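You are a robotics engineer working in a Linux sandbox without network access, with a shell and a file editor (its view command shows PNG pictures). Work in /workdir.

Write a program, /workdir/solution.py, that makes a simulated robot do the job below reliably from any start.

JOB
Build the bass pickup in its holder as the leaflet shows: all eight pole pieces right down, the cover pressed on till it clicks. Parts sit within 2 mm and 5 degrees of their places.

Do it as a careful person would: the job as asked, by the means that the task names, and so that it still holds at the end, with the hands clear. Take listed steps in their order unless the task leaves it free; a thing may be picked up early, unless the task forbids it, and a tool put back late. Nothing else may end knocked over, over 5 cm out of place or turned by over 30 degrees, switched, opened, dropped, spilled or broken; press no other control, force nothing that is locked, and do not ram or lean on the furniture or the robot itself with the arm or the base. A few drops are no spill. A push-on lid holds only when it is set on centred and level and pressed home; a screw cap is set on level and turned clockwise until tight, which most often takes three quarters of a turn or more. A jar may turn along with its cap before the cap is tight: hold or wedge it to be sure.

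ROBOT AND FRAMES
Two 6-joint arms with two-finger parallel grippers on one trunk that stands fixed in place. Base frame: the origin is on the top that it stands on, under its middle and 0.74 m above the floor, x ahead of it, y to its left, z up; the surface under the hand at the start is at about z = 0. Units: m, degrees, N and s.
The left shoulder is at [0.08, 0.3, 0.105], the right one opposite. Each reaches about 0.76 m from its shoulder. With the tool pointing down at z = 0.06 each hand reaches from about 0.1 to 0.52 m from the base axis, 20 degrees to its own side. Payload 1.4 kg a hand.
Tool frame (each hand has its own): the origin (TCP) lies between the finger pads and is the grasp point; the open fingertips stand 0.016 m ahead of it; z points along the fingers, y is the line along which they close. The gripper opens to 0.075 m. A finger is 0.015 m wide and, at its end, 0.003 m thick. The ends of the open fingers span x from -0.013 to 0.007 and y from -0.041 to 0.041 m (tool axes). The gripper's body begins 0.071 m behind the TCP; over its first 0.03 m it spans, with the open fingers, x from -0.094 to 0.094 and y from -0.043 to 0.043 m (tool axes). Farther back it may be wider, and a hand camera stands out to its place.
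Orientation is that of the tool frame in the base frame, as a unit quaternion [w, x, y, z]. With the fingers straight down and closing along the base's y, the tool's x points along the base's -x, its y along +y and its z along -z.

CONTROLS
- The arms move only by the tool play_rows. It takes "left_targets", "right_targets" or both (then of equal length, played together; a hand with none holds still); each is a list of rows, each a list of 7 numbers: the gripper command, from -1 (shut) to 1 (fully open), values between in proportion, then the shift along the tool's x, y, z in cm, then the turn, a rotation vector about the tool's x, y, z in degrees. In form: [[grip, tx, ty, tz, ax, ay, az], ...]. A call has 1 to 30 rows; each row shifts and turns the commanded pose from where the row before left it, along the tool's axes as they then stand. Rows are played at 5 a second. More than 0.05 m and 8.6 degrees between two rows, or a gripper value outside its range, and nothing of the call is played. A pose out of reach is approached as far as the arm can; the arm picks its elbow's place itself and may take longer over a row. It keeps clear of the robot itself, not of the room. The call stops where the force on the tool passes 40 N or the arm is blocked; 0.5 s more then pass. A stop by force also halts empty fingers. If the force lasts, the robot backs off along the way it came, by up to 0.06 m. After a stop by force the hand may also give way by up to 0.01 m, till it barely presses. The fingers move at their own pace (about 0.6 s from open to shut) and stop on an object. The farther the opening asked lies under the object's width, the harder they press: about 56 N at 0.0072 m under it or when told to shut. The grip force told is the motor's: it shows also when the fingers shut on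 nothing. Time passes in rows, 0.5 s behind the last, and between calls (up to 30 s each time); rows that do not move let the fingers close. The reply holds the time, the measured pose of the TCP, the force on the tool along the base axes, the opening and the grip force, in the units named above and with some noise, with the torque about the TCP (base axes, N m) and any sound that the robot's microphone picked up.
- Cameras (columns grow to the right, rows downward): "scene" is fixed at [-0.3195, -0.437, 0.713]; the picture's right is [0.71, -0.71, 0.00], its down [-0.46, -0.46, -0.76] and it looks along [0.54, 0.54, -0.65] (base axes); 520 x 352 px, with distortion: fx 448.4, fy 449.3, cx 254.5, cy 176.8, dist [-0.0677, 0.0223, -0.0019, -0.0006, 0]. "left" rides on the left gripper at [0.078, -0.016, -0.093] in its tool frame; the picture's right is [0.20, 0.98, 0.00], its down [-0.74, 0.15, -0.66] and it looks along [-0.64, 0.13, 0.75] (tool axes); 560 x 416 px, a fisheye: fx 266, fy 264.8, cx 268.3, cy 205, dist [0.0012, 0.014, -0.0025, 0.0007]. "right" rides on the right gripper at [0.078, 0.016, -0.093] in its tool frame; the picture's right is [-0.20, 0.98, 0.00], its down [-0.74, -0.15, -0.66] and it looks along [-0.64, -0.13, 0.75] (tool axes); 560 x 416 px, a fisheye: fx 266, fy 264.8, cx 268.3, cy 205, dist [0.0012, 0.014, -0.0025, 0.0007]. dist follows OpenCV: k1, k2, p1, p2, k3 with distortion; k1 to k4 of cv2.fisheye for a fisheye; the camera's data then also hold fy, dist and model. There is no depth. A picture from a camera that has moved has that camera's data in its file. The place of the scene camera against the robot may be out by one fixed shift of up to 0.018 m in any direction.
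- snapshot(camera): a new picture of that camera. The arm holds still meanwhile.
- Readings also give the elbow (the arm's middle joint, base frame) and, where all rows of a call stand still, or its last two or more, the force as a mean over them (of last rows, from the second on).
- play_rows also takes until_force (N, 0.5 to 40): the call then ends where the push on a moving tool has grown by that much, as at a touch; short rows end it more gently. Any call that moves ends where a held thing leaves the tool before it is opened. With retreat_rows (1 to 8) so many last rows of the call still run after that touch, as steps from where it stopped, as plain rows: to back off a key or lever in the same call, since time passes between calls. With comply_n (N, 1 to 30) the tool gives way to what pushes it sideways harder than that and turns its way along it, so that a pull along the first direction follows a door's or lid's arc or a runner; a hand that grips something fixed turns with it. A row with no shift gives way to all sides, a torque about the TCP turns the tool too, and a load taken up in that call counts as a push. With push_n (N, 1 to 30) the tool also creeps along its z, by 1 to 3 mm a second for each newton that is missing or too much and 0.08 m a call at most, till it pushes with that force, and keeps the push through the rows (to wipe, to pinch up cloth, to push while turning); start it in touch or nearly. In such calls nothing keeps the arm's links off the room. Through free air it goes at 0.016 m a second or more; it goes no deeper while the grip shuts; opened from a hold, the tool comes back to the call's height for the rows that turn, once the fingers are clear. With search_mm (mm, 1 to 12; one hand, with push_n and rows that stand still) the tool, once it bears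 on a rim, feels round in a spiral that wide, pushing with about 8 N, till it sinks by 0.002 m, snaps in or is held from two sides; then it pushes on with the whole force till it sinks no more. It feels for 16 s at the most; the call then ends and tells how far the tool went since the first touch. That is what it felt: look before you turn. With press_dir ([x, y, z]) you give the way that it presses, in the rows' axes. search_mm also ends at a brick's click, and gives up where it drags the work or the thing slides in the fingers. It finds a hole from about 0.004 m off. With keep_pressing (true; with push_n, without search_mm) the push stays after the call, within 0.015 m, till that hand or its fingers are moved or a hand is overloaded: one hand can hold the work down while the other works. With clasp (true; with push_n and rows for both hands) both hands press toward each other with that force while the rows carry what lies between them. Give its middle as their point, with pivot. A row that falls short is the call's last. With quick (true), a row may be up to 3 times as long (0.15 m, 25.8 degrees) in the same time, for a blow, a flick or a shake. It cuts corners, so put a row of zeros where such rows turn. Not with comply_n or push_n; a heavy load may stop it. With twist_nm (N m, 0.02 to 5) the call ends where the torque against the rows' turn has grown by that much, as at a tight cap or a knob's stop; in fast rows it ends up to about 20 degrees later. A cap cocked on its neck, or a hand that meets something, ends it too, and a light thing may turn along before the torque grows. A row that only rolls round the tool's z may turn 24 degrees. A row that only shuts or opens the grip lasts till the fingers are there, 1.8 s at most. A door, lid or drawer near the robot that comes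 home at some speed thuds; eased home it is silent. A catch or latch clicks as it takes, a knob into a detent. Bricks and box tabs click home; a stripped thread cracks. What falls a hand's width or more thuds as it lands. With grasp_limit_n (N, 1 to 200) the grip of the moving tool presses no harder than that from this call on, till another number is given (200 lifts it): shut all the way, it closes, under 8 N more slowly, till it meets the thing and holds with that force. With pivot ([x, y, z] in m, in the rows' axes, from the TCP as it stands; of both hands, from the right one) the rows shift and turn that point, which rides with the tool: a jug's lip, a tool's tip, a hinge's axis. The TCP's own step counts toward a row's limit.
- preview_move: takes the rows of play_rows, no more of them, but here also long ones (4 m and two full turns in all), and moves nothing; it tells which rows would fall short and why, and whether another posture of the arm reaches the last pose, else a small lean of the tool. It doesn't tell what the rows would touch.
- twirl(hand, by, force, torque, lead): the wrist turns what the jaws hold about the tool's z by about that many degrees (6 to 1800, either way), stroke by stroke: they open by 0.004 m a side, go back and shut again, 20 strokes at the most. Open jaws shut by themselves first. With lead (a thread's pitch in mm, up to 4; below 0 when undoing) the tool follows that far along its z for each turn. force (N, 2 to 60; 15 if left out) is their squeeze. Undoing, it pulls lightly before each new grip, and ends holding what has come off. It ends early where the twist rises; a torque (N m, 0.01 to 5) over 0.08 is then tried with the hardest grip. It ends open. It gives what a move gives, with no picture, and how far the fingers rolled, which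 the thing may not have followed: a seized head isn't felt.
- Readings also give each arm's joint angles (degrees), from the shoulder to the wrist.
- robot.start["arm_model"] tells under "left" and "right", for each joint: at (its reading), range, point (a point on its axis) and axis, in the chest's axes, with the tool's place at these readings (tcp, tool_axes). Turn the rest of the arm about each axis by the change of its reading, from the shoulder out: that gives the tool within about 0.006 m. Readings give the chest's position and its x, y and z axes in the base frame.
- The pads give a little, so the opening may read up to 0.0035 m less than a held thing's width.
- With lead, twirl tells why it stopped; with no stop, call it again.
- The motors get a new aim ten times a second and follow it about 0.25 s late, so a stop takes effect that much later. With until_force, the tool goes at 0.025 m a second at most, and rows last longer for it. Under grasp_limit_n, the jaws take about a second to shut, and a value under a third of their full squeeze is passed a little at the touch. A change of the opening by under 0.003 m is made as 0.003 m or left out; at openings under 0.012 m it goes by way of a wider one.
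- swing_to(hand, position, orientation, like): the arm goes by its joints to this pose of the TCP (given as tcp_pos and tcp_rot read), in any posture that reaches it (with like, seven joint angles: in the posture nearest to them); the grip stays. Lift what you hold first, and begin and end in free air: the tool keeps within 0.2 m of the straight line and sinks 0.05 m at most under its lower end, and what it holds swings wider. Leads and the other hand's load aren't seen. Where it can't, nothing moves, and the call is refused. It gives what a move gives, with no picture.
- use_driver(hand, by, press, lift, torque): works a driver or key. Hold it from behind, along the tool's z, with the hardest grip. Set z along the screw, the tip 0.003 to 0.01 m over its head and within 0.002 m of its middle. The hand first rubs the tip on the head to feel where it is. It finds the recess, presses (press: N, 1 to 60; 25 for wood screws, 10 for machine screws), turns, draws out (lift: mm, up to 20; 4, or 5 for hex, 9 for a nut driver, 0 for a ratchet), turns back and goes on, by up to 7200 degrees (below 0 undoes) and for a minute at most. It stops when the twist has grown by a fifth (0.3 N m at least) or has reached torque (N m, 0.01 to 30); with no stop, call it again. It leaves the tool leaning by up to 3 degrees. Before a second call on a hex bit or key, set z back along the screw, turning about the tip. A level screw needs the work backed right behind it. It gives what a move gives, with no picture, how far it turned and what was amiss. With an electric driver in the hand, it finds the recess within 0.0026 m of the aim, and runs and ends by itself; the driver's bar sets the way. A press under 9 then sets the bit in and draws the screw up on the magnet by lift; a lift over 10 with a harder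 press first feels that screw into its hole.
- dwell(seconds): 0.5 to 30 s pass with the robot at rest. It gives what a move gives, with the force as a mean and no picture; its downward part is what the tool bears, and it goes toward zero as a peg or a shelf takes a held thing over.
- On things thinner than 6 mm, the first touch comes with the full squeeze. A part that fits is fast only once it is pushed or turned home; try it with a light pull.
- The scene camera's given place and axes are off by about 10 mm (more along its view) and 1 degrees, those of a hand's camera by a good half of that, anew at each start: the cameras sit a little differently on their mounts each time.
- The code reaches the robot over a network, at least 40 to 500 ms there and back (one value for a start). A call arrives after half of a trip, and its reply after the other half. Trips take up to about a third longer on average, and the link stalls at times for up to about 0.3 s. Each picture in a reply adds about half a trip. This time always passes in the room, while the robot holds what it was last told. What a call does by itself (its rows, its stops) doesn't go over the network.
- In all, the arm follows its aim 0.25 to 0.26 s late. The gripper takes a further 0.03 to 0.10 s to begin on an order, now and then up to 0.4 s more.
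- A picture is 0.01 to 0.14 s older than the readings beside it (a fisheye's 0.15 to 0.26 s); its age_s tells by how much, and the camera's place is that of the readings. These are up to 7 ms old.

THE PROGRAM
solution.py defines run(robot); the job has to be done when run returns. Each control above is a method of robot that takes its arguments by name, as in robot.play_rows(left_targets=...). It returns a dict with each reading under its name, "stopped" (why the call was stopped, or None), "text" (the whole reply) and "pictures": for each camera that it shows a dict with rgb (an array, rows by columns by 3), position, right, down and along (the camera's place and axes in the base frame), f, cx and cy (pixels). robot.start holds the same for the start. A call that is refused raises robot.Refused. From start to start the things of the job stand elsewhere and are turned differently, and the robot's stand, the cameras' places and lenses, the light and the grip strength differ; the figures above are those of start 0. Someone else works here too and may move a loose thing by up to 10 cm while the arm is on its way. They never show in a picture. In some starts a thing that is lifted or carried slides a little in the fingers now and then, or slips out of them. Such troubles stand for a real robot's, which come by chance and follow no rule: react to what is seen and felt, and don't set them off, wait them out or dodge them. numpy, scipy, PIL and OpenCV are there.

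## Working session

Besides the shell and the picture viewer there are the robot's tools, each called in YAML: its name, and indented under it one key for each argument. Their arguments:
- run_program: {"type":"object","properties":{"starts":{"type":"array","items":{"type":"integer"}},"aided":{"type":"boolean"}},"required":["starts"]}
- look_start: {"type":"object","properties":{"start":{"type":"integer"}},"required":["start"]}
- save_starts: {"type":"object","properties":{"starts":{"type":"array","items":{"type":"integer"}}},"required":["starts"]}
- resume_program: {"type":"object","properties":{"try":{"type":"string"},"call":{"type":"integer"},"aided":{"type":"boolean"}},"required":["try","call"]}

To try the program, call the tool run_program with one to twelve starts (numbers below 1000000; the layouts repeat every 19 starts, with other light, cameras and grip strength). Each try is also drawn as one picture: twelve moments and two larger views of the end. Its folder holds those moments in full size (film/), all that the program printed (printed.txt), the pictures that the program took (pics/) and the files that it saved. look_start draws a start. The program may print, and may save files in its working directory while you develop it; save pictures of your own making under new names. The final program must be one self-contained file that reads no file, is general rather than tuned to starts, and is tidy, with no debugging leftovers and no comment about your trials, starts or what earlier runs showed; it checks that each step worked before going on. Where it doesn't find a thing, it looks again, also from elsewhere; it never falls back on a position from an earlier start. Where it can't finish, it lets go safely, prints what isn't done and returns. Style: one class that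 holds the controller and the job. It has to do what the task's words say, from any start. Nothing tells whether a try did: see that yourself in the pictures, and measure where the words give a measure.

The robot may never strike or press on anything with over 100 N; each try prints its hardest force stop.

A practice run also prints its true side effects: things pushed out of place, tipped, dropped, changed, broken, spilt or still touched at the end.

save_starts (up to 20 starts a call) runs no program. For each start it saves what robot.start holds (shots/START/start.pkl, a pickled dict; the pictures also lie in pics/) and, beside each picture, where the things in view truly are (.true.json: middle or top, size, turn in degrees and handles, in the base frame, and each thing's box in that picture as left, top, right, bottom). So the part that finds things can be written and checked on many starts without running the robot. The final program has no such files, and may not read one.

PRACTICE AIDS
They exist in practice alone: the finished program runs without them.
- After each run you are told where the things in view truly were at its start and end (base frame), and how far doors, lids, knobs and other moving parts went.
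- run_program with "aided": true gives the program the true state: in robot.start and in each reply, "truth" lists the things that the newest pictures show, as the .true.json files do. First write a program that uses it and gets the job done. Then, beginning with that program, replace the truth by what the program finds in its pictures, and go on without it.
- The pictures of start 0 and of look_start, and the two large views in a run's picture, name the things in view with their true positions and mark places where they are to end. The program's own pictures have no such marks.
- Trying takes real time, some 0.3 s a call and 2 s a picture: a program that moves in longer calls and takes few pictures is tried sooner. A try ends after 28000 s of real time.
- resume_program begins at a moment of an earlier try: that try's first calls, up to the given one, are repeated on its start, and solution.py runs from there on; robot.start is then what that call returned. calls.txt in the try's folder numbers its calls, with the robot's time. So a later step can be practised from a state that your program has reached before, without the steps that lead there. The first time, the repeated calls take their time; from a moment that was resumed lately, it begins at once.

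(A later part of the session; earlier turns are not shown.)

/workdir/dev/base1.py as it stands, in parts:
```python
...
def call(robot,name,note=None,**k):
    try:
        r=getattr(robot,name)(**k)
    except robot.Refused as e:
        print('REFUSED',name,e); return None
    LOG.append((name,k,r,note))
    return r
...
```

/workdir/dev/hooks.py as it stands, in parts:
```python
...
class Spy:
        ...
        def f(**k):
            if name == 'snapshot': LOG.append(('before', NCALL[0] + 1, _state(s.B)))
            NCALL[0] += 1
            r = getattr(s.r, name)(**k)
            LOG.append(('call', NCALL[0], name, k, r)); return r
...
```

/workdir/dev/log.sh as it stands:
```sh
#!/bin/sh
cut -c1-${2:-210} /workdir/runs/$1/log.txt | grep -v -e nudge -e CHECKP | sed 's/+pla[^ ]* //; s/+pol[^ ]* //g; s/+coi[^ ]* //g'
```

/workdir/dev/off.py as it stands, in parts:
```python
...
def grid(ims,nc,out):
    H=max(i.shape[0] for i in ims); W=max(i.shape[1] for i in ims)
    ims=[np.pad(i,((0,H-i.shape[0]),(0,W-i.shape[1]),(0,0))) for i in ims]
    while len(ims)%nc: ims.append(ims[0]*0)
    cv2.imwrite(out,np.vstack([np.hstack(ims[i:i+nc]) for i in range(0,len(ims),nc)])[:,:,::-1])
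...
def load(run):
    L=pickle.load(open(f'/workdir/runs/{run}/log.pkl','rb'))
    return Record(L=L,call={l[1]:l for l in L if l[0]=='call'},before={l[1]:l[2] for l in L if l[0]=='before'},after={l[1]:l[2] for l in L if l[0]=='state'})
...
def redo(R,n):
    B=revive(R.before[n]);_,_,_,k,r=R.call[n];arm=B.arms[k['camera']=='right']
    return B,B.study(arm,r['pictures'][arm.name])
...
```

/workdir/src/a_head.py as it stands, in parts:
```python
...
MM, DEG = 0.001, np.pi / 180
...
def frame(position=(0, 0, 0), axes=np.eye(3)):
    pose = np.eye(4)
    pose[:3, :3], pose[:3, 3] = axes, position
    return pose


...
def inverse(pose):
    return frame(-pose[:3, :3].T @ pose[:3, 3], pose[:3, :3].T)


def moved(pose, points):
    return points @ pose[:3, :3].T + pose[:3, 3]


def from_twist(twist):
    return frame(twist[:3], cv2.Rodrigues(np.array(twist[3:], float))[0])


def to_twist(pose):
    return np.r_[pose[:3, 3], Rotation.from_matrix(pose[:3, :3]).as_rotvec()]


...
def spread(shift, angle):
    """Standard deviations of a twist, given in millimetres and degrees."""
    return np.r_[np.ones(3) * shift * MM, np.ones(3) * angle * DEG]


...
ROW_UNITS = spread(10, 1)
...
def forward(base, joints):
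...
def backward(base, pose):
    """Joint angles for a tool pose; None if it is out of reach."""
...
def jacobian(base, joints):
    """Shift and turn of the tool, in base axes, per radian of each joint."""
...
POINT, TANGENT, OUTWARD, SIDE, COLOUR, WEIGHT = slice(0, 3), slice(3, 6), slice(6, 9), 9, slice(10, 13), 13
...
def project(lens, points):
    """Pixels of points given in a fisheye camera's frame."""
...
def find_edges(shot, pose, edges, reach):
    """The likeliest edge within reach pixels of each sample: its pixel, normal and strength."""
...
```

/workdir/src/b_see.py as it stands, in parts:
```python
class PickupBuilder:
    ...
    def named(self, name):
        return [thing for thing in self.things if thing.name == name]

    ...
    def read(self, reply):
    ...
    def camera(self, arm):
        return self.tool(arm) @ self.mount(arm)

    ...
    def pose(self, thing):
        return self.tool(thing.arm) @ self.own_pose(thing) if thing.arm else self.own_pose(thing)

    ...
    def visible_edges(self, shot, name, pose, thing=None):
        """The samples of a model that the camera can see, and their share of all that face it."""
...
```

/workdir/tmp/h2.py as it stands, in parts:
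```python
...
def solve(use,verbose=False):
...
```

```bash
cd /workdir && awk '$1>=274' runs/020_start5/log.txt | cut -c1-220 | sed 's/+pla[^ ]* //; s/+pol[^ ]* //g; s/+coi[^ ]* //g' | grep -v -e nudge | head -120
```

```text
274    look left [T-E [1.69 0.95 0.62] tilt 0/0.2] 
274 seated [-0.07 -0.04 -0.65  0.07  0.01  3.29]
274 CHECKPOINT
274 === fill cover right lean 15.000 cost 3.977 [ 0.44 -0.08 -0.  ] [0.31 0.12 0.02]
278    look right cov:0.49/55 [T-E [1.73 0.94 0.63] tilt 0/0.3] 
278 SETBACK the cover is gone
278 CHECKPOINT
280    look right [T-E [1.69 1.02 0.62] tilt 0/0.2] 
280 === fill cover left lean 20.000 cost 4.978 [ 0.44 -0.08 -0.  ] [0.31 0.12 0.02]
284    look left cov:0.54/9 [T-E [1.72 0.99 0.63] tilt 0/0.3] 
285      settle 0 [ 2.34 -0.1  -0.   -0.11 -0.27  0.12] h 10.8
286      settle 1 [ 0.13 -0.54 -0.   -0.2   0.2  -0.13] h 10.9
287      lower 2.825
289      lower 1.225
289 lowered, left 1.225
290 in hand [ 0.24 -0.72 -1.27 -0.34 -0.07 -0.16] opening 0.052
294    look left *cov:0.60/6 [T-E [1.68 0.98 0.63] tilt 0/0.3] [T-E [1.68 1.02 1.18] tilt 1/0.9] 
295      settle 0 [ 0.89 -0.97 -0.01 -0.21 -0.32  0.32] h 6.0
296    look left *cov:0.47/1 [T-E [1.99 1.02 1.43] tilt 1/1.3] 
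296      settle 0 [ 0.34 -1.96 -0.01 -0.33 -0.19  0.31] h 5.7
297      settle 1 [ 0.78  0.01 -0.01 -0.14 -0.37  0.04] h 6.0
298      settle 2 [ 0.   -0.36 -0.01 -0.13 -0.22  0.41] h 6.0
299 touch: depth 0.251 miss [ 0.29 -0.05  0.   -0.18 -0.28  0.41] force [-4.6  2.4  3.8]
300 pressed: depth [ 0.5  -0.2   0.81] force [-1.8  0.7  9.9]
301    look left *cov:0.47/1 [T-E [2.05 1.23 0.61] tilt 0/0.3] 
302      settle 0 [ 0.11  0.29 -0.01  0.15 -0.3   0.37] h 7.4
303    look left *cov:0.52/1 [T-E [1.94 0.76 1.69] tilt 2/1.6] 
303      settle 0 [-0.56 -1.22 -0.01  0.07 -0.16  0.34] h 6.4
304      settle 1 [ 0.55  0.52 -0.01  0.35 -0.43  0.49] h 6.9
305      settle 2 [ 0.46 -0.07 -0.01  0.19 -0.4   0.27] h 6.7
306 touch: depth 0.578 miss [ 0.44 -0.19  0.    0.16 -0.44  0.26] force [-2.7  0.9  3.8]
307 pressed: depth [ 0.28 -0.4   0.91] force [-0.1  0.3 10. ]
308    look left *cov:0.44/2 [T-E [2.06 1.1  1.  ] tilt 1/0.3] 
309      settle 0 [ 0.06  0.01 -0.01  0.37 -0.4   0.25] h 7.8
310    look left *cov:0.55/3 [T-E [1.85 0.61 2.21] tilt 2/1.8] 
310      settle 0 [-0.53 -1.38 -0.01  0.33 -0.18  0.24] h 6.9
311      settle 1 [ 0.33  0.03 -0.01  0.48 -0.45  0.17] h 7.2
312 touch: depth 0.673 miss [ 0.48  0.11  0.    0.37 -0.44  0.26] force [-4.7  0.8  2.8]
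313 pressed: depth [ 0.31 -0.61  1.11] force [-0.8  1.1  8.8]
314    look left *cov:0.52/3 [T-E [1.94 0.92 1.22] tilt 1/0.3] 
315      settle 0 [ 0.6   0.53 -0.    0.55 -0.37  0.35] h 2.6
316    look left hol:0.99/14 *cov:0.53/2 [T-E [1.65 1.39 2.14] tilt 1/1.1] 
317      settle 0 [ 0.15 -0.09 -0.01  0.6  -0.35  0.21] h 8.5
318 touch: depth 0.805 miss [ 0.56  0.11  0.    0.49 -0.37  0.23] force [-3.6  3.7  2.6]
319 pressed: depth [0.63 0.28 1.23] force [0.6 0.9 9.8]
320    look left *cov:0.46/4 [T-E [2.15 1.23 1.29] tilt 1/0.5] 
321      settle 0 [-0.13  0.15 -0.01  0.64 -0.25  0.13] h 5.2
322    look left *cov:0.50/5 [T-E [2.   0.61 2.66] tilt 2/1.6] 
322      settle 0 [-0.7  -1.12 -0.    0.59 -0.08  0.25] h 4.4
323      settle 1 [ 0.91  1.25 -0.    0.9  -0.41  0.29] h 4.6
324      settle 2 [-0.23 -0.46 -0.    0.5  -0.14  0.14] h 4.5
325 touch: depth 0.487 miss [ 0.3  -0.2   0.    0.36 -0.19  0.27] force [-1.7  1.7  3.6]
326 pressed: depth [-0.2  -0.76  1.38] force [ 0.  -0.4 10.4]
327    look left hol:0.98/15 *cov:0.45/5 [T-E [1.65 0.57 1.33] tilt 1/0.5] 
328 SETBACK the cover does not go in
328 CHECKPOINT
335    look left  
335 === fill cover left lean 5.000 cost 1.550 [ 0.2  0.  -0. ] [0.31 0.12 0.02]
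337    look left 
338      settle 0 [ 1.03 -0.2  -0.01  0.04 -0.32 -0.16] h 16.0
339      settle 1 [ 0.37 -0.16 -0.01  0.04 -0.24  0.84] h 16.1
340      lower 1.098
340 lowered, left 1.098
341 in hand [-0.69  0.5  -1.1   0.03  0.24  0.87] opening 0.052
344    look left *cov:0.63/12 [T-E [1.52 0.87 0.78] tilt 1/0.6] 
345      settle 0 [ 1.45  2.61 -0.01  0.12  0.03  0.3 ] h 4.6
346      settle 1 [-0.52 -0.71 -0.01 -0.57  0.42 -0.49] h 4.8
347    look left *cov:0.46/1 [T-E [1.6  0.52 1.28] tilt 2/1.7] 
347      settle 0 [-1.24 -2.53 -0.01 -0.62  0.48 -0.63] h 4.8
348      settle 1 [ 0.34  1.26 -0.01 -0.03  0.09  0.3 ] h 4.7
349      settle 2 [ 0.33  0.44 -0.01 -0.24  0.21 -0.31] h 4.7
350 touch: depth 0.064 miss [ 0.36  0.47  0.   -0.33  0.29 -0.34] force [-2.8  2.8  3. ]
351 pressed: depth [-0.2   0.22  2.36] force [ 1.4 -0.5 10.4]
352    look left hol:0.97/15 *cov:0.35/83 [T-E [1.73 0.95 2.28] tilt 2/1.1] 
353      settle 0 [-0.43  0.04 -0.   -0.01  0.76 -0.4 ] h 3.9
354    look left *cov:0.45/130 [T-E [1.8  0.44 3.43] tilt 4/2.0] 
354      settle 0 [-1.27 -1.41 -0.   -0.16  0.9  -0.35] h 3.7
355      settle 1 [ 0.46  1.2  -0.    0.37  0.5  -0.42] h 3.2
356      settle 2 [ 0.13  0.57 -0.    0.22  0.59 -0.44] h 3.2
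357      settle 3 [-0.03  0.26 -0.    0.01  0.73 -0.05] h 3.6
358 touch: depth 1.856 miss [-0.11  0.21  0.   -0.06  0.76 -0.03] force [-0.1  1.8  2.3]
359 pressed: depth [0.1  0.82 7.2 ] force [-0.5 -0.3  7.1]
360 pressed: depth [-0.1   1.31  7.67] force [-1.1 -0.5 12.7]
361 pressed: depth 13 [-0.2   1.05  8.09] force [-1.7 -0.7 15. ]
362 pressed: depth 17 [-0.49  0.71  9.03] force [-0.1 -0.4 19.4]
363 pressed: depth 21 [0.39 0.94 9.93] force [ 0.2 -0.4 23.2]
364 pressed: depth 25 [ 1.53 -0.71 13.58] force [ 1.  -1.5 25.9]
365 pressed: depth 29 [ 1.27 -1.54 14.76] force [ 0.1 -1.1 30.7]
369    look left +cov:0.76/13 [T-E [2.44 1.29 0.29] tilt 0/0.9] 
369 seated [ 0.77  0.03  0.89  0.08  0.74 -0.33]
369 CHECKPOINT
371 real 1115.285 cpu 49.004 pics 77
```

```bash
cd /workdir && cat dev/land.py; cat > dev/cmds.py <<'E'
exec(open('/workdir/dev/off.py').read())
def commands(run):
    """per move call: (n, arm, [row joint commands], joints before, joints after, reply)"""
    R=load(run);out=[];aim={};J={}
    base={'left':np.array([0.06,0.3,0.105]),'right':np.array([0.06,-0.3,0.105])}
    def joints(r,name):
        side=1 if name=='left' else -1;a=np.array(r[name+"_joint angles"])
        q=np.array([-side*a[0],a[1],a[3]-90,a[4]-90,side*(a[5]-90),side*a[6]])*DEG
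        m=jacobian(base[name],q)[:3];miss=r[name+"_tcp_pos"]-forward(base[name],q)[:3,3]
        return q+m.T@np.linalg.solve(m@m.T+0.027*np.eye(3),miss),miss,q
    for n,(_,_,name,k,r) in sorted(R.call.items()):
        if name=='swing_to':
            aim[k['hand']]=frame(k['position'],Rotation.from_quat(np.roll(k['orientation'],-1)).as_matrix());J[k['hand']]=joints(r,k['hand'])[0]
        elif name=='play_rows':
            h='left' if 'left_targets' in k else 'right';cs=[]
            if h not in aim: continue
            for row in k[h+'_targets']:
                aim[h]=aim[h]@from_twist(np.array(row[1:])*ROW_UNITS);cs.append(backward(base[h],aim[h]))
            q,miss,raw=joints(r,h);out.append(Record(n=n,arm=h,base=base[h],rows=cs,before=J[h],after=q,miss=miss,raw=raw,reply=r,k=k));J[h]=q
    return out
if __name__=='__main__' and len(sys.argv)>3:
    for c in commands(sys.argv[1]):
        if int(sys.argv[2])<=c.n<=int(sys.argv[3]):
            print(c.n,c.arm[0],len(c.rows),'q',(c.after/DEG).round(1),'moved',((c.after-c.before)/DEG),'cmd-q',(c.rows[-1]-c.after)/DEG,'miss',c.miss*1000)
            if len(sys.argv)>4:
                for j in sys.argv[4]: print('      j'+j,np.array([r[int(j)]-c.before[int(j)] for r in c.rows])/DEG)
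E
python3 dev/cmds.py 020_start4 230 260 12
```

```text
exec(open('/workdir/dev/off.py').read())
R=load(sys.argv[1]);lo,hi=int(sys.argv[2]),int(sys.argv[3])
B=revive(R.before[min(R.before)]);aims={}
for n in sorted(R.call):
    _,_,name,k,r=R.call[n]
    if name=='snapshot': continue
    if name=='swing_to':
        arm=B.arms[k['hand']=='right'];w,x,y,z=k['orientation'];aims[arm.name]=frame(k['position'],Rotation.from_quat([x,y,z,w]).as_matrix());B.read(r);continue
    if name!='play_rows': continue
    arm=B.arms['right_targets' in k]
    if arm.name not in aims: aims[arm.name]=revive(R.before[min(R.before)]).arms['right_targets' in k].aim
    T=aims[arm.name];cs=[backward(arm.base,T)];q0=arm.joints.copy()
    for row in k[arm.name+'_targets']: T=T@from_twist(np.array(row[1:])*spread(10,1));cs.append(backward(arm.base,T))
    aims[arm.name]=T;B.read(r)
    if lo<=n<=hi and len(cs)>3: print(n,'rows',len(cs)-1,'moved',((arm.joints-q0)/DEG).round(1),'c-q',(cs[-2]-arm.joints)/DEG,'t',r['time_s'])
231 r 8 q [ 56.9  50.3 -48.4 -12.2   4.5  29.6] moved [ 0.15  1.76  0.09 -1.89  0.02 -0.71] cmd-q [ 0.4   0.93 -0.71  0.71  0.52 -0.15] miss [-0.08  0.1   0.56]
      j1 [1.18 1.61 2.96 3.55 3.85 3.85 3.85 2.69]
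      j2 [-0.98 -1.18 -1.49 -1.54 -1.6  -1.6  -1.6  -0.62]
232 r 8 q [ 56.8  50.3 -47.4 -12.3   3.6  20.6] moved [-0.07 -0.05  0.98 -0.06 -0.89 -9.  ] cmd-q [ 0.37  0.25 -1.18  0.46  0.4  -0.5 ] miss [-0.07  0.59  0.17]
      j1 [0.2  0.19 0.22 0.21 0.2  0.2  0.2  0.2 ]
      j2 [-0.2  -0.18 -0.24 -0.22 -0.21 -0.21 -0.21 -0.2 ]
233 r 8 q [ 56.8  50.4 -47.  -12.2   5.5  29.1] moved [-0.02  0.06  0.43  0.07  1.89  8.5 ] cmd-q [ 0.32  0.13 -0.61  0.31  0.67 -0.28] miss [-0.22  0.03  0.38]
      j1 [0.21 0.21 0.21 0.18 0.2  0.2  0.2  0.19]
      j2 [-0.67 -0.21 -0.21 -0.15 -0.22 -0.22 -0.22 -0.18]
235 r 7 q [ 56.9  50.3 -47.  -12.2   5.8  32.1] moved [ 0.03 -0.04  0.03  0.    0.28  3.  ] cmd-q [ 0.23  0.05 -0.49  0.56  0.65 -0.48] miss [ 0.27 -0.47 -0.27]
      j1 [0.05 0.05 0.01 0.02 0.02 0.02 0.  ]
      j2 [-0.54 -0.54 -0.49 -0.5  -0.5  -0.5  -0.46]
236 r 4 q [ 56.9  50.4 -46.3 -12.2   5.7  32.2] moved [-0.    0.05  0.64 -0.05 -0.07  0.1 ] cmd-q [ 0.3   2.15 -0.83  0.45  0.47 -0.5 ] miss [-0.27  0.55  0.43]
      j1 [1.18 1.7  2.2  2.2 ]
      j2 [-0.18 -0.19 -0.2  -0.2 ]
237 r 6 q [ 56.8  49.8 -45.2 -13.    5.7  32.2] moved [-0.09 -0.59  1.11 -0.79 -0.03  0.01] cmd-q [ 0.08  1.37  0.89 -0.04  0.29  0.01] miss [ 0.41 -0.04  0.29]
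      j1 [-1.83 -0.94 -0.09  0.78  0.78  0.78]
      j2 [0.62 1.03 1.55 2.   2.   2.  ]
239 r 6 q [ 56.7  48.6 -45.1 -13.1   5.8  32.2] moved [-0.06 -1.13  0.17 -0.06  0.12 -0.01] cmd-q [ 0.32 -0.2  -0.11 -0.26  0.19 -0.36] miss [-0.21 -0.23 -0.58]
      j1 [-1.69 -2.56 -3.42 -3.42 -3.42 -1.34]
      j2 [0.11 0.08 0.05 0.05 0.05 0.06]
240 r 8 q [ 56.7  48.6 -44.7 -13.3   7.   38.2] moved [ 0.01  0.    0.38 -0.23  1.21  6.  ] cmd-q [ 0.29 -0.2  -0.57 -0.17  0.75 -0.21] miss [-0.18  0.09 -0.51]
      j1 [-0.21 -0.2  -0.2  -0.19 -0.19 -0.19 -0.19 -0.2 ]
      j2 [-0.14 -0.18 -0.18 -0.22 -0.22 -0.22 -0.22 -0.19]
242 r 5 q [ 56.8  48.7 -44.7 -13.4   7.   37.3] moved [ 0.04  0.04  0.01 -0.05 -0.02 -0.9 ] cmd-q [ 0.24 -0.12 -0.34 -0.26  0.34 -0.6 ] miss [ 0.18 -0.53 -0.03]
      j1 [-0.11 -0.09 -0.06 -0.06 -0.08]
      j2 [-0.27 -0.32 -0.36 -0.36 -0.33]
243 r 7 q [ 56.8  48.6 -44.3 -13.6   6.7  37.1] moved [ 0.05 -0.09  0.38 -0.23 -0.28 -0.2 ] cmd-q [ 0.25 -0.13 -0.54 -0.19  0.43 -0.49] miss [-0.12 -0.    0.  ]
      j1 [-0.19 -0.19 -0.19 -0.19 -0.19 -0.19 -0.22]
      j2 [-0.21 -0.21 -0.21 -0.21 -0.21 -0.21 -0.16]
244 r 7 q [ 56.9  48.6 -43.3 -14.1   6.7  37.6] moved [ 0.08 -0.02  0.99 -0.5  -0.01  0.5 ] cmd-q [ 0.21 -0.19 -1.17  0.09  0.41 -0.62] miss [ 0.07 -0.08  0.18]
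      j1 [-0.21 -0.21 -0.21 -0.22 -0.22 -0.22 -0.21]
      j2 [-0.18 -0.18 -0.18 -0.16 -0.16 -0.16 -0.18]
245 r 6 q [ 56.9  47.  -42.  -14.1   6.7  37.6] moved [ 0.   -1.54  1.32 -0.02  0.    0.  ] cmd-q [ 0.29  0.04 -1.51  0.42  0.41 -0.4 ] miss [ 0.08 -0.04 -0.41]
      j1 [-1.81 -2.73 -3.57 -3.57 -3.57 -1.5 ]
      j2 [-0.23 -0.16 -0.23 -0.23 -0.23 -0.2 ]
246 r 9 q [ 56.8  47.2 -45.2 -14.1   3.2  17.9] moved [ -0.07   0.13  -3.22   0.02  -3.49 -19.7 ] cmd-q [ 0.38  0.07 -1.25  0.37  0.05 -0.55] miss [-0.19  0.08  0.34]
      j1 [0.2  0.2  0.21 0.21 0.22 0.19 0.18 0.18 0.2 ]
      j2 [-0.19 -0.19 -0.59 -2.21 -3.84 -5.4  -5.38 -5.38 -4.47]
247 r 8 q [ 56.8  47.1 -44.8 -14.2   4.6  25.9] moved [-0.   -0.05  0.38 -0.07  1.4   8.01] cmd-q [ 0.3   0.24 -0.57  0.47  0.56 -0.23] miss [ 0.12  0.5  -0.03]
      j1 [0.14 0.21 0.21 0.22 0.22 0.22 0.22 0.2 ]
      j2 [-0.73 -0.23 -0.23 -0.24 -0.25 -0.25 -0.25 -0.2 ]
248 r 6 q [ 56.9  49.4 -44.6 -14.1   4.6  25.9] moved [ 0.07  2.32  0.24  0.03 -0.01  0.  ] cmd-q [ 0.22  1.92 -0.42  0.36  0.41 -0.4 ] miss [ 0.2   0.03 -0.36]
      j1 [1.17 1.94 2.72 3.49 4.24 4.24]
      j2 [-0.19 -0.18 -0.22 -0.21 -0.19 -0.19]
249 r 6 q [ 56.8  49.  -43.8 -14.7   4.5  25.9] moved [-0.1  -0.42  0.81 -0.58 -0.1  -0.  ] cmd-q [ 0.1   1.31  1.23 -0.14  0.33  0.  ] miss [ 0.13 -0.08 -0.23]
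      j1 [-1.7  -0.84  0.04  0.89  0.89  0.89]
      j2 [0.59 1.07 1.53 2.03 2.03 2.03]
251 r 6 q [ 56.9  47.7 -42.8 -15.2   4.6  25.9] moved [ 0.08 -1.31  1.   -0.49  0.09  0.  ] cmd-q [ 0.22 -0.08 -0.87  0.14  0.27 -0.4 ] miss [ 0.27 -0.26 -0.13]
      j1 [-1.61 -2.47 -3.36 -3.36 -3.36 -1.39]
      j2 [0.11 0.11 0.12 0.12 0.12 0.13]
252 r 8 q [ 56.8  47.8 -42.8 -15.1   5.9  33.5] moved [-0.07  0.06 -0.04  0.07  1.31  7.6 ] cmd-q [ 0.36 -0.24 -0.2   0.36  0.74 -0.19] miss [0.19 0.21 0.45]
      j1 [-0.16 -0.2  -0.23 -0.21 -0.19 -0.19 -0.19 -0.18]
      j2 [-0.5  -0.21 -0.15 -0.17 -0.22 -0.22 -0.22 -0.25]
253 r 7 q [ 56.8  47.8 -42.8 -15.1   5.9  32.4] moved [ 0.03  0.01  0.02  0.02  0.01 -1.1 ] cmd-q [ 0.27 -0.22 -0.19  0.36  0.6  -0.28] miss [-0.16  0.21  0.26]
      j1 [-0.21 -0.21 -0.2  -0.22 -0.22 -0.22 -0.21]
      j2 [-0.17 -0.17 -0.19 -0.16 -0.16 -0.16 -0.17]
255 r 7 q [ 56.9  47.8 -42.4 -15.1   6.2  33.7] moved [ 0.07 -0.01  0.38 -0.01  0.29  1.3 ] cmd-q [ 0.2  -0.11 -0.63  0.48  0.48 -0.48] miss [0.15 0.17 0.46]
      j1 [-0.14 -0.14 -0.12 -0.13 -0.13 -0.13 -0.12]
      j2 [-0.23 -0.23 -0.28 -0.24 -0.24 -0.24 -0.24]
256 r 7 q [ 56.9  47.8 -42.5 -15.1   6.3  36. ] moved [-0.02  0.02 -0.07  0.03  0.09  2.3 ] cmd-q [ 0.32 -0.22 -0.14  0.38  0.49 -0.37] miss [ 0.13 -0.16  0.11]
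      j1 [-0.2  -0.2  -0.2  -0.19 -0.19 -0.19 -0.2 ]
      j2 [-0.19 -0.19 -0.21 -0.21 -0.21 -0.21 -0.21]
257 r 5 q [ 56.8  47.8 -42.4 -15.1   6.3  35.2] moved [-0.09 -0.02  0.07 -0.02  0.   -0.8 ] cmd-q [ 0.39 -0.17 -0.28  0.42  0.39 -0.38] miss [0.16 0.13 0.46]
      j1 [-0.2  -0.19 -0.19 -0.19 -0.19]
      j2 [-0.2  -0.22 -0.22 -0.22 -0.21]
258 r 7 q [ 56.8  47.7 -42.1 -15.1   6.8  35.8] moved [ 0.02 -0.03  0.35  0.02  0.51  0.6 ] cmd-q [ 0.28 -0.16 -0.59  0.41  0.29 -0.3 ] miss [-0.21 -0.03 -0.43]
      j1 [-0.19 -0.19 -0.19 -0.19 -0.19 -0.19 -0.18]
      j2 [-0.2  -0.2  -0.22 -0.21 -0.21 -0.21 -0.24]
259 r 6 q [ 56.8  46.3 -41.4 -15.1   6.8  35.8] moved [-0.05 -1.39  0.7  -0.   -0.02  0.  ] cmd-q [ 0.35 -0.11 -0.88  0.39  0.42 -0.4 ] miss [ 0.21 -0.27 -0.48]
      j1 [-1.69 -2.54 -3.42 -3.42 -3.42 -1.5 ]
      j2 [-0.18 -0.21 -0.17 -0.17 -0.17 -0.18]
260 r 10 q [ 56.8  46.4 -44.  -15.2   2.8  13.1] moved [  0.02   0.07  -2.61  -0.09  -3.99 -22.7 ] cmd-q [ 0.27 -0.29 -1.77  0.46 -0.06 -0.45] miss [ 0.01 -0.17 -0.14]
      j1 [-0.18 -0.18 -0.19 -0.21 -0.2  -0.21 -0.19 -0.19 -0.19 -0.22]
      j2 [-0.24 -0.24 -0.64 -1.82 -3.05 -4.23 -5.47 -5.47 -5.47 -4.38]
```

```bash
cd /workdir && cat > tmp/fr1.py <<'E'
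import sys; sys.argv=sys.argv[:1]
exec(open('dev/cmds.py').read())
for run in ('020_start4','020_start5','020_start3','018_start2'):
    print('####',run)
    for c in commands(run):
        if len(c.rows)<5 or c.rows[-2] is None: continue
        if abs(c.rows[-2]-c.rows[-3]).max()>0.03*DEG: continue
        d=c.rows[-2]-c.rows[max(0,len(c.rows)-9)];lag=(c.rows[-2]-c.after)/DEG
        if abs(d[2])>1.5*DEG and abs(d[1])>1.0*DEG and (c.after[2]<-25*DEG or c.arm=='right'):
            print(c.n,c.arm[0],(c.after[1:4]/DEG).round(),'dir',np.sign(d[1:4]),'lag',lag[1:4],'w',c.reply[c.arm+'_gripper_width'])
E
python3 tmp/fr1.py
```

```text
#### 020_start4
5 r [-15.  24.  -9.] dir [-1.  1.  1.] lag [-1.04  1.04  0.92] w 0.04
7 r [ -2.  18. -16.] dir [ 1. -1. -1.] lag [ 0.95 -1.33 -0.87] w 0.02
9 r [ 19.  -7. -22.] dir [ 1. -1. -1.] lag [ 1.09 -1.05 -1.11] w 0.02
11 r [ -4.  18. -15.] dir [-1.  1.  1.] lag [-1.22  0.87  1.29] w 0.02
129 l [ 43. -34. -20.] dir [-1.  1. -1.] lag [-1.77  0.8  -1.42] w 0.0242
164 l [ 47. -41. -17.] dir [-1.  1. -1.] lag [-1.8   0.17 -0.91] w 0.0242
166 l [ 44. -31. -26.] dir [ 1.  1. -1.] lag [ 1.47  0.43 -1.27] w 0.0242
182 l [ 49. -45. -15.] dir [-1.  1. -1.] lag [-2.26  0.18 -1.34] w 0.0242
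184 l [ 46. -33. -26.] dir [ 1.  1. -1.] lag [ 1.74  0.13 -1.01] w 0.0242
201 l [ 58. -63.  -9.] dir [ 1. -1.  1.] lag [ 1.3  -0.34  0.87] w 0.0242
203 l [ 56. -51. -17.] dir [ 1.  1. -1.] lag [ 1.35  0.06 -1.18] w 0.0242
222 r [  3.  21. -34.] dir [ 1.  1. -1.] lag [ 1.08  0.45 -0.57] w 0.0251
224 r [  3.  29. -45.] dir [ 1.  1. -1.] lag [ 0.78  0.57 -0.75] w 0.0251
263 r [ 48. -42. -16.] dir [1. 1. 1.] lag [1.8  0.56 0.48] w 0.008
290 r [ 45. -37. -22.] dir [1. 1. 1.] lag [1.69 0.95 0.8 ] w 0.008
293 r [ 19.  11. -41.] dir [ 1.  1. -1.] lag [ 1.09  0.77 -0.98] w 0.008
300 r [ -4.  18. -15.] dir [-1.  1.  1.] lag [-1.39  0.97  1.41] w 0.014
320 l [ 57. -60.  -8.] dir [ 1. -1.  1.] lag [ 1.49 -0.9   1.49] w 0.0683
322 l [ 52. -42. -21.] dir [ 1.  1. -1.] lag [ 1.47  0.16 -1.01] w 0.0683
#### 020_start5
5 r [-15.  24.  -9.] dir [-1.  1.  1.] lag [-0.91  0.92  1.31] w 0.0399
7 r [ -2.  18. -16.] dir [ 1. -1. -1.] lag [ 1.02 -1.36 -1.2 ] w 0.0199
9 r [ 18.  -7. -22.] dir [ 1. -1. -1.] lag [ 1.17 -0.97 -1.38] w 0.0199
11 r [ -3.  18. -15.] dir [-1.  1.  1.] lag [-1.55  1.03  1.47] w 0.0199
184 l [ 52. -48.  -9.] dir [-1.  1. -1.] lag [-2.5   0.69 -1.79] w 0.0245
186 l [ 47. -35. -21.] dir [ 1.  1. -1.] lag [ 1.97 -0.16 -0.78] w 0.0245
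205 l [ 42. -34. -16.] dir [-1.  1. -1.] lag [-1.65  0.95 -1.69] w 0.0241
225 l [ 52. -52. -10.] dir [ 1. -1. -1.] lag [ 2.11 -1.38 -0.22] w 0.0241
227 l [ 49. -38. -21.] dir [ 1.  1. -1.] lag [ 1.64  0.55 -1.19] w 0.0241
244 l [ 55. -58. -11.] dir [ 1. -1.  1.] lag [ 2.73 -2.45  2.23] w 0.0241
246 l [ 51. -41. -24.] dir [ 1.  1. -1.] lag [ 1.71  0.15 -0.86] w 0.0241
250 l [ 60. -65.  -5.] dir [ 1. -1.  1.] lag [ 0.34  0.43 -0.06] w 0.0241
252 l [ 52. -44. -21.] dir [ 1.  1. -1.] lag [ 1.58 -0.06 -1.21] w 0.0241
257 l [ 58. -63.  -7.] dir [ 1. -1.  1.] lag [ 2.02 -1.59  1.47] w 0.0241
259 l [ 52. -44. -21.] dir [ 1.  1. -1.] lag [ 1.97 -0.04 -0.7 ] w 0.0241
279 r [ 16.  -2. -24.] dir [-1.  1. -1.] lag [-1.68  1.06 -1.57] w 0.0203
281 r [ -4.  18. -14.] dir [-1.  1.  1.] lag [-1.21  0.89  1.27] w 0.0203
285 l [ 62. -59. -17.] dir [ 1.  1. -1.] lag [ 1.64 -0.07 -1.15] w 0.0686
#### 020_start3
5 r [-15.  24.  -9.] dir [-1.  1.  1.] lag [-1.14  0.99  1.36] w 0.04
7 r [ -2.  17. -15.] dir [ 1. -1. -1.] lag [ 0.84 -1.06 -1.57] w 0.02
9 r [ 18.  -7. -22.] dir [ 1. -1. -1.] lag [ 1.31 -1.33 -1.28] w 0.02
11 r [ -4.  18. -15.] dir [-1.  1.  1.] lag [-1.    0.75  1.36] w 0.02
23 r [ 18.  -4. -18.] dir [ 1. -1. -1.] lag [ 1.06 -0.71 -1.41] w 0.02
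25 r [ -4.  18. -15.] dir [-1.  1.  1.] lag [-1.11  0.94  1.36] w 0.02
181 l [ 41. -31. -17.] dir [-1.  1. -1.] lag [-1.69  1.   -1.03] w 0.0249
234 l [ 51. -47. -10.] dir [-1.  1. -1.] lag [-2.3   0.57 -0.73] w 0.0687
#### 018_start2
5 r [-15.  24.  -9.] dir [-1.  1.  1.] lag [-1.16  0.9   1.12] w 0.04
7 r [ -2.  17. -16.] dir [ 1. -1. -1.] lag [ 1.14 -1.23 -0.93] w 0.02
9 r [ 18.  -7. -22.] dir [ 1. -1. -1.] lag [ 1.41 -1.18 -1.33] w 0.02
11 r [ -4.  18. -14.] dir [-1.  1.  1.] lag [-1.35  1.07  1.07] w 0.02
40 l [ 47. -39. -12.] dir [-1.  1. -1.] lag [-2.41  0.47 -1.6 ] w 0.0371
42 l [ 45. -29. -22.] dir [ 1.  1. -1.] lag [ 2.03  0.54 -1.2 ] w 0.0371
99 r [  4.  22. -30.] dir [ 1.  1. -1.] lag [ 1.08  0.89 -1.08] w 0.0249
101 r [  2.  23. -31.] dir [ 1.  1. -1.] lag [ 1.2   0.99 -1.08] w 0.0249
103 r [  2.  31. -41.] dir [ 1.  1. -1.] lag [ 1.23  0.65 -0.97] w 0.0249
108 r [ 29. -14. -18.] dir [ 1. -1.  1.] lag [ 1.47  0.58 -0.92] w 0.0081
110 r [ 28.  -9. -24.] dir [ 1.  1. -1.] lag [ 1.51  0.65 -1.03] w 0.0081
119 r [-21.  42. -31.] dir [-1.  1. -1.] lag [ 0.59  0.81 -0.97] w 0.0241
121 r [-25.  45. -34.] dir [ 1.  1. -1.] lag [ 2.21  6.93 -8.86] w 0.0241
123 r [ -2.  27. -34.] dir [ 1.  1. -1.] lag [ 1.23  0.81 -1.18] w 0.0241
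125 r [ -2.  35. -45.] dir [ 1.  1. -1.] lag [ 0.99  0.58 -0.77] w 0.0241
129 r [ 28. -14. -24.] dir [ 1. -1. -1.] lag [ 1.45  0.43 -1.03] w 0.0081
131 r [ 27.  -9. -29.] dir [ 1.  1. -1.] lag [ 1.31  0.87 -1.26] w 0.0081
141 r [-21.  42. -31.] dir [-1.  1. -1.] lag [ 0.45  1.03 -1.3 ] w 0.0241
143 r [-24.  51. -42.] dir [ 1.  1. -1.] lag [ 0.84  0.82 -1.1 ] w 0.0241
147 r [ 32. -20. -21.] dir [ 1. -1. -1.] lag [ 0.96  0.8  -1.21] w 0.0081
149 r [ 31. -14. -27.] dir [ 1.  1. -1.] lag [ 1.51  0.63 -1.06] w 0.0081
160 r [ -7.  32. -30.] dir [-1.  1. -1.] lag [ 0.84  1.08 -1.38] w 0.0249
162 r [ -8.  40. -41.] dir [ 1.  1. -1.] lag [ 1.01  0.64 -0.88] w 0.0249
166 r [ 32. -19. -15.] dir [ 1. -1. -1.] lag [ 1.5   0.23 -0.79] w 0.0081
168 r [ 31. -14. -21.] dir [ 1.  1. -1.] lag [ 1.46  0.55 -0.78] w 0.0081
179 r [ 10.  22. -44.] dir [ 1.  1. -1.] lag [ 1.33  0.56 -0.83] w 0.0241
184 r [ 36. -27. -15.] dir [ 1. -1.  1.] lag [-2.17  1.22 -1.38] w 0.0081
186 r [ 35. -21. -21.] dir [ 1.  1. -1.] lag [ 1.56  0.54 -0.98] w 0.0081
199 r [ 10.  21. -39.] dir [ 1.  1. -1.] lag [ 1.34  0.72 -0.99] w 0.0241
203 r [ 37. -28. -12.] dir [ 1. -1.  1.] lag [-2.21  0.89 -1.09] w 0.0081
205 r [ 35. -21. -19.] dir [ 1.  1. -1.] lag [ 1.7   0.51 -0.98] w 0.0081
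215 r [  9.  22. -44.] dir [ 1.  1. -1.] lag [ 1.42  0.71 -1.04] w 0.0241
219 r [ 40. -34. -14.] dir [ 1. -1.  1.] lag [-2.16  0.37 -0.85] w 0.0081
221 r [ 39. -27. -21.] dir [ 1.  1. -1.] lag [ 1.73  0.79 -0.95] w 0.0081
232 r [ 26.  -5. -22.] dir [ 1.  1. -1.] lag [ 1.47  1.03 -1.11] w 0.0684
243 r [ 22.   8. -31.] dir [ 1.  1. -1.] lag [ 1.43  0.67 -0.98] w 0.0687
249 r [ 37. -26. -14.] dir [-1.  1. -1.] lag [-2.41  1.29 -1.34] w 0.0522
251 r [ 35. -20. -21.] dir [ 1.  1. -1.] lag [ 1.49  0.59 -1.03] w 0.0522
259 r [ 37. -18. -22.] dir [ 1.  1. -1.] lag [ 4.85  3.04 -2.72] w 0.0522
260 r [ 37. -18. -22.] dir [ 1.  1. -1.] lag [ 7.73  4.1  -3.81] w 0.0522
261 r [ 38. -18. -22.] dir [ 1.  1. -1.] lag [ 9.15  5.78 -5.3 ] w 0.0522
266 r [ -4.  18. -14.] dir [-1.  1.  1.] lag [-1.16  0.73  1.15] w 0.058
```

```bash
cd /workdir && cat dev/show.py; python3 dev/show.py 020_start5 296,301,347,352,354,369 2.2 150,110,430,330 
```

```text
# show.py run calls [scale] [box] [raw]
exec(open('/workdir/dev/off.py').read())
R=load(sys.argv[1]);ns=[int(a) for a in sys.argv[2].split(',')];sc=float(sys.argv[3]) if len(sys.argv)>3 else 1
box=[int(a) for a in sys.argv[4].split(',')] if len(sys.argv)>4 and sys.argv[4]!='-' else (0,0,560,416);ims=[]
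for n in ns:
    B,s=redo(R,n)
    if 'raw' in sys.argv: B.things=[]
    im=zoom(overlay(B,s,sc,gamma=0.8),sc,box).copy();cv2.putText(im,str(n),(5,18),0,0.6,(255,255,0),2);ims.append(im)
grid(ims,max(1,min(len(ims),1700//ims[0].shape[1])),'/workdir/tmp/a.png');print('ok')
ok
```

View /workdir/tmp/a.png

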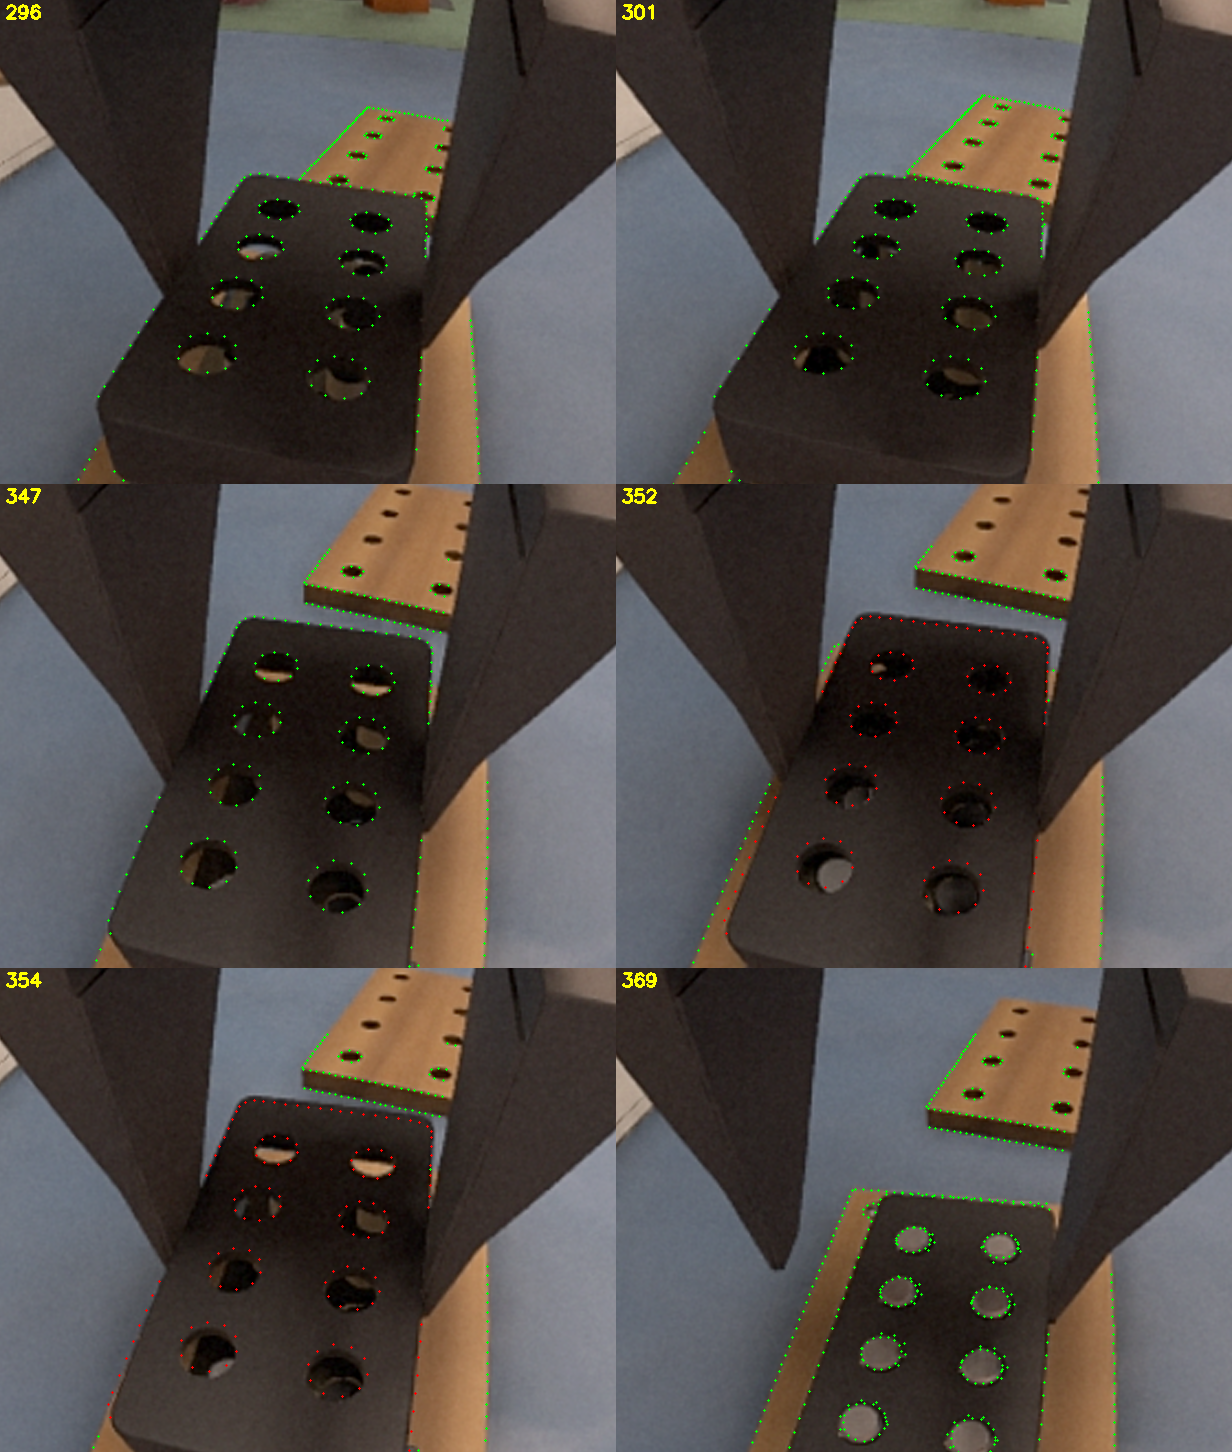

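```bash
cd /workdir && python3 dev/show.py 020_start5 294,296,344,347 1.4 - && cp tmp/a.png tmp/b.png && python3 dev/show.py 020_start3 246,249 1.4 - && python3 -c "
import cv2,numpy as np
cv2.imwrite('tmp/a.png',np.vstack([cv2.imread('tmp/b.png'),cv2.imread('tmp/a.png')]))"
```

```text
ok
ok
```

View /workdir/tmp/a.png

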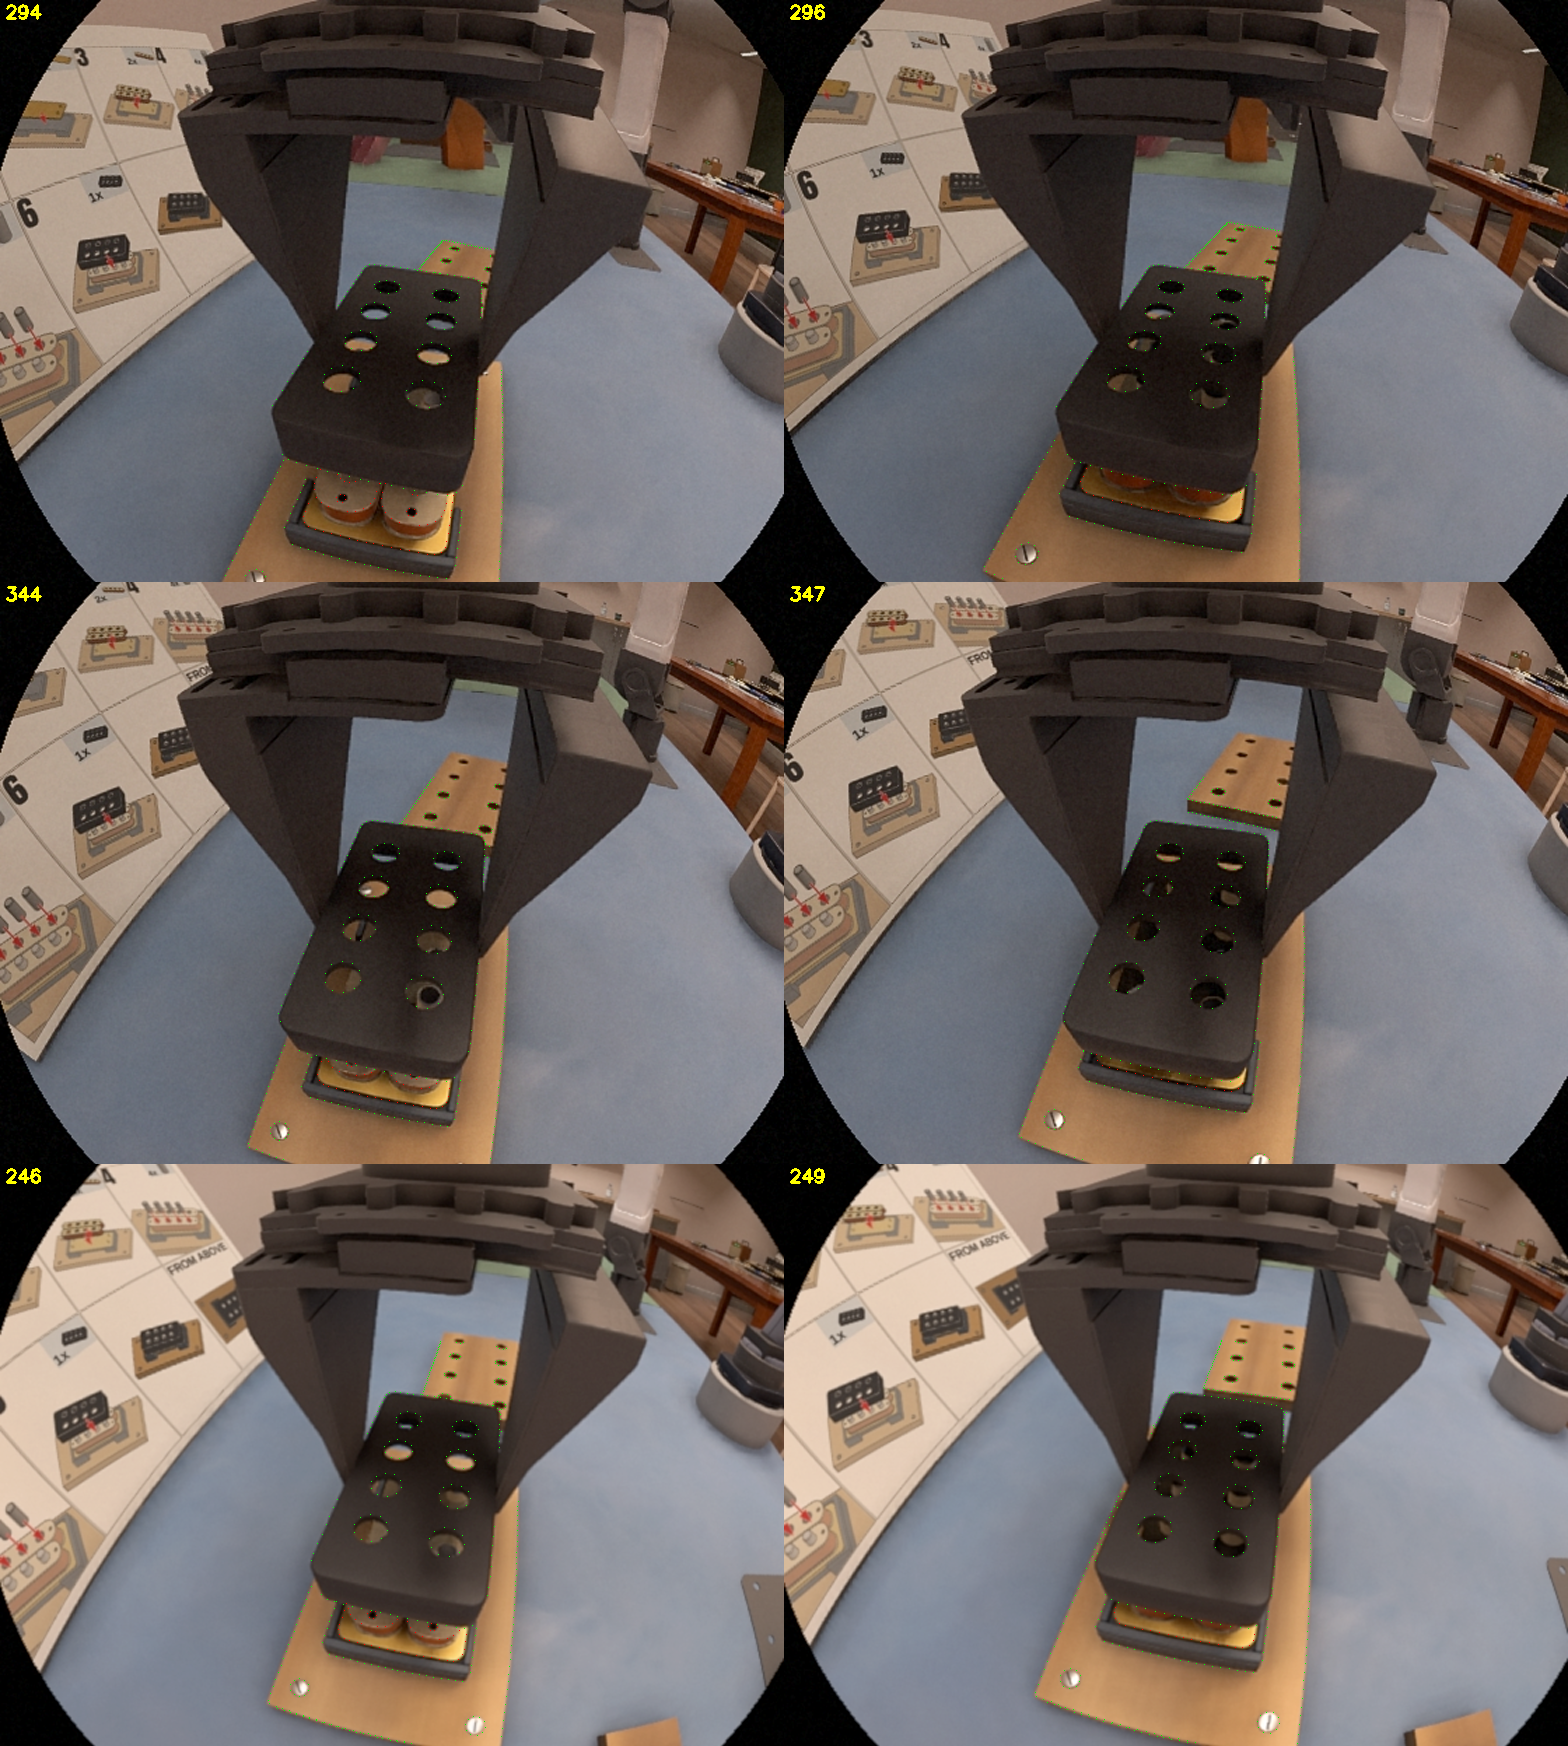

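```bash
cd /workdir && cat > tmp/c2.py <<'E'
exec(open('dev/off.py').read())
ims=[]
for run,n in [a.split(':') for a in sys.argv[2:]]:
    R=load(run);B,s=redo(R,int(n));t=B.named(sys.argv[1])[0];f=s.fits.get(id(t))
    T=inverse(B.camera(s.arm))@B.pose(t);e=B.visible_edges(s,t.name,T,t)[0];px=project(s.lens,moved(T,e[:,POINT]))
    found,nn,stg,_=find_edges(s,T,e,2)
    lo=(px.min(0)-12).astype(int).clip(0);hi=(px.max(0)+12).astype(int);sc=5
    im=(255*(s.rgb/150).clip(0,1)**0.75).astype(np.uint8)[lo[1]:hi[1],lo[0]:hi[0]]
    im=cv2.resize(im,None,fx=sc,fy=sc,interpolation=cv2.INTER_CUBIC)
    for u,v,g in zip(px,found,stg):
        cv2.circle(im,tuple(int(a) for a in (u-lo+.5)*sc),1,(0,255,0),-1)
        if g>1.2: cv2.circle(im,tuple(int(a) for a in (v-lo+.5)*sc),1,(255,0,0),-1)
    ims.append(im[::-1,::-1].copy());print(run,n,f and f.match,f and f.swell,to_twist(inverse(T)@f.pose)/spread(1,1) if f else '')
grid(ims,2,'tmp/a.png')
E
python3 tmp/c2.py cover 020_start3:246 020_start5:344 020_start5:337 020_start3:260
```

```text
020_start3 246 0.5404460704130235 0.0654989023573916 [-0.04  0.    0.05  0.05  0.03 -0.  ]
020_start5 344 0.6267210107080199 0.07479499049712056 [ 0.06 -0.   -0.03  0.01 -0.    0.13]
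020_start5 337 0.6966791189040193 -0.09984539115979676 [-0.16  0.02  0.04  0.02 -0.01 -0.01]
020_start3 260 0.6950812724250937 -0.360779988547467 [ 0.22  0.01 -0.18 -0.03  0.13  0.02]
```

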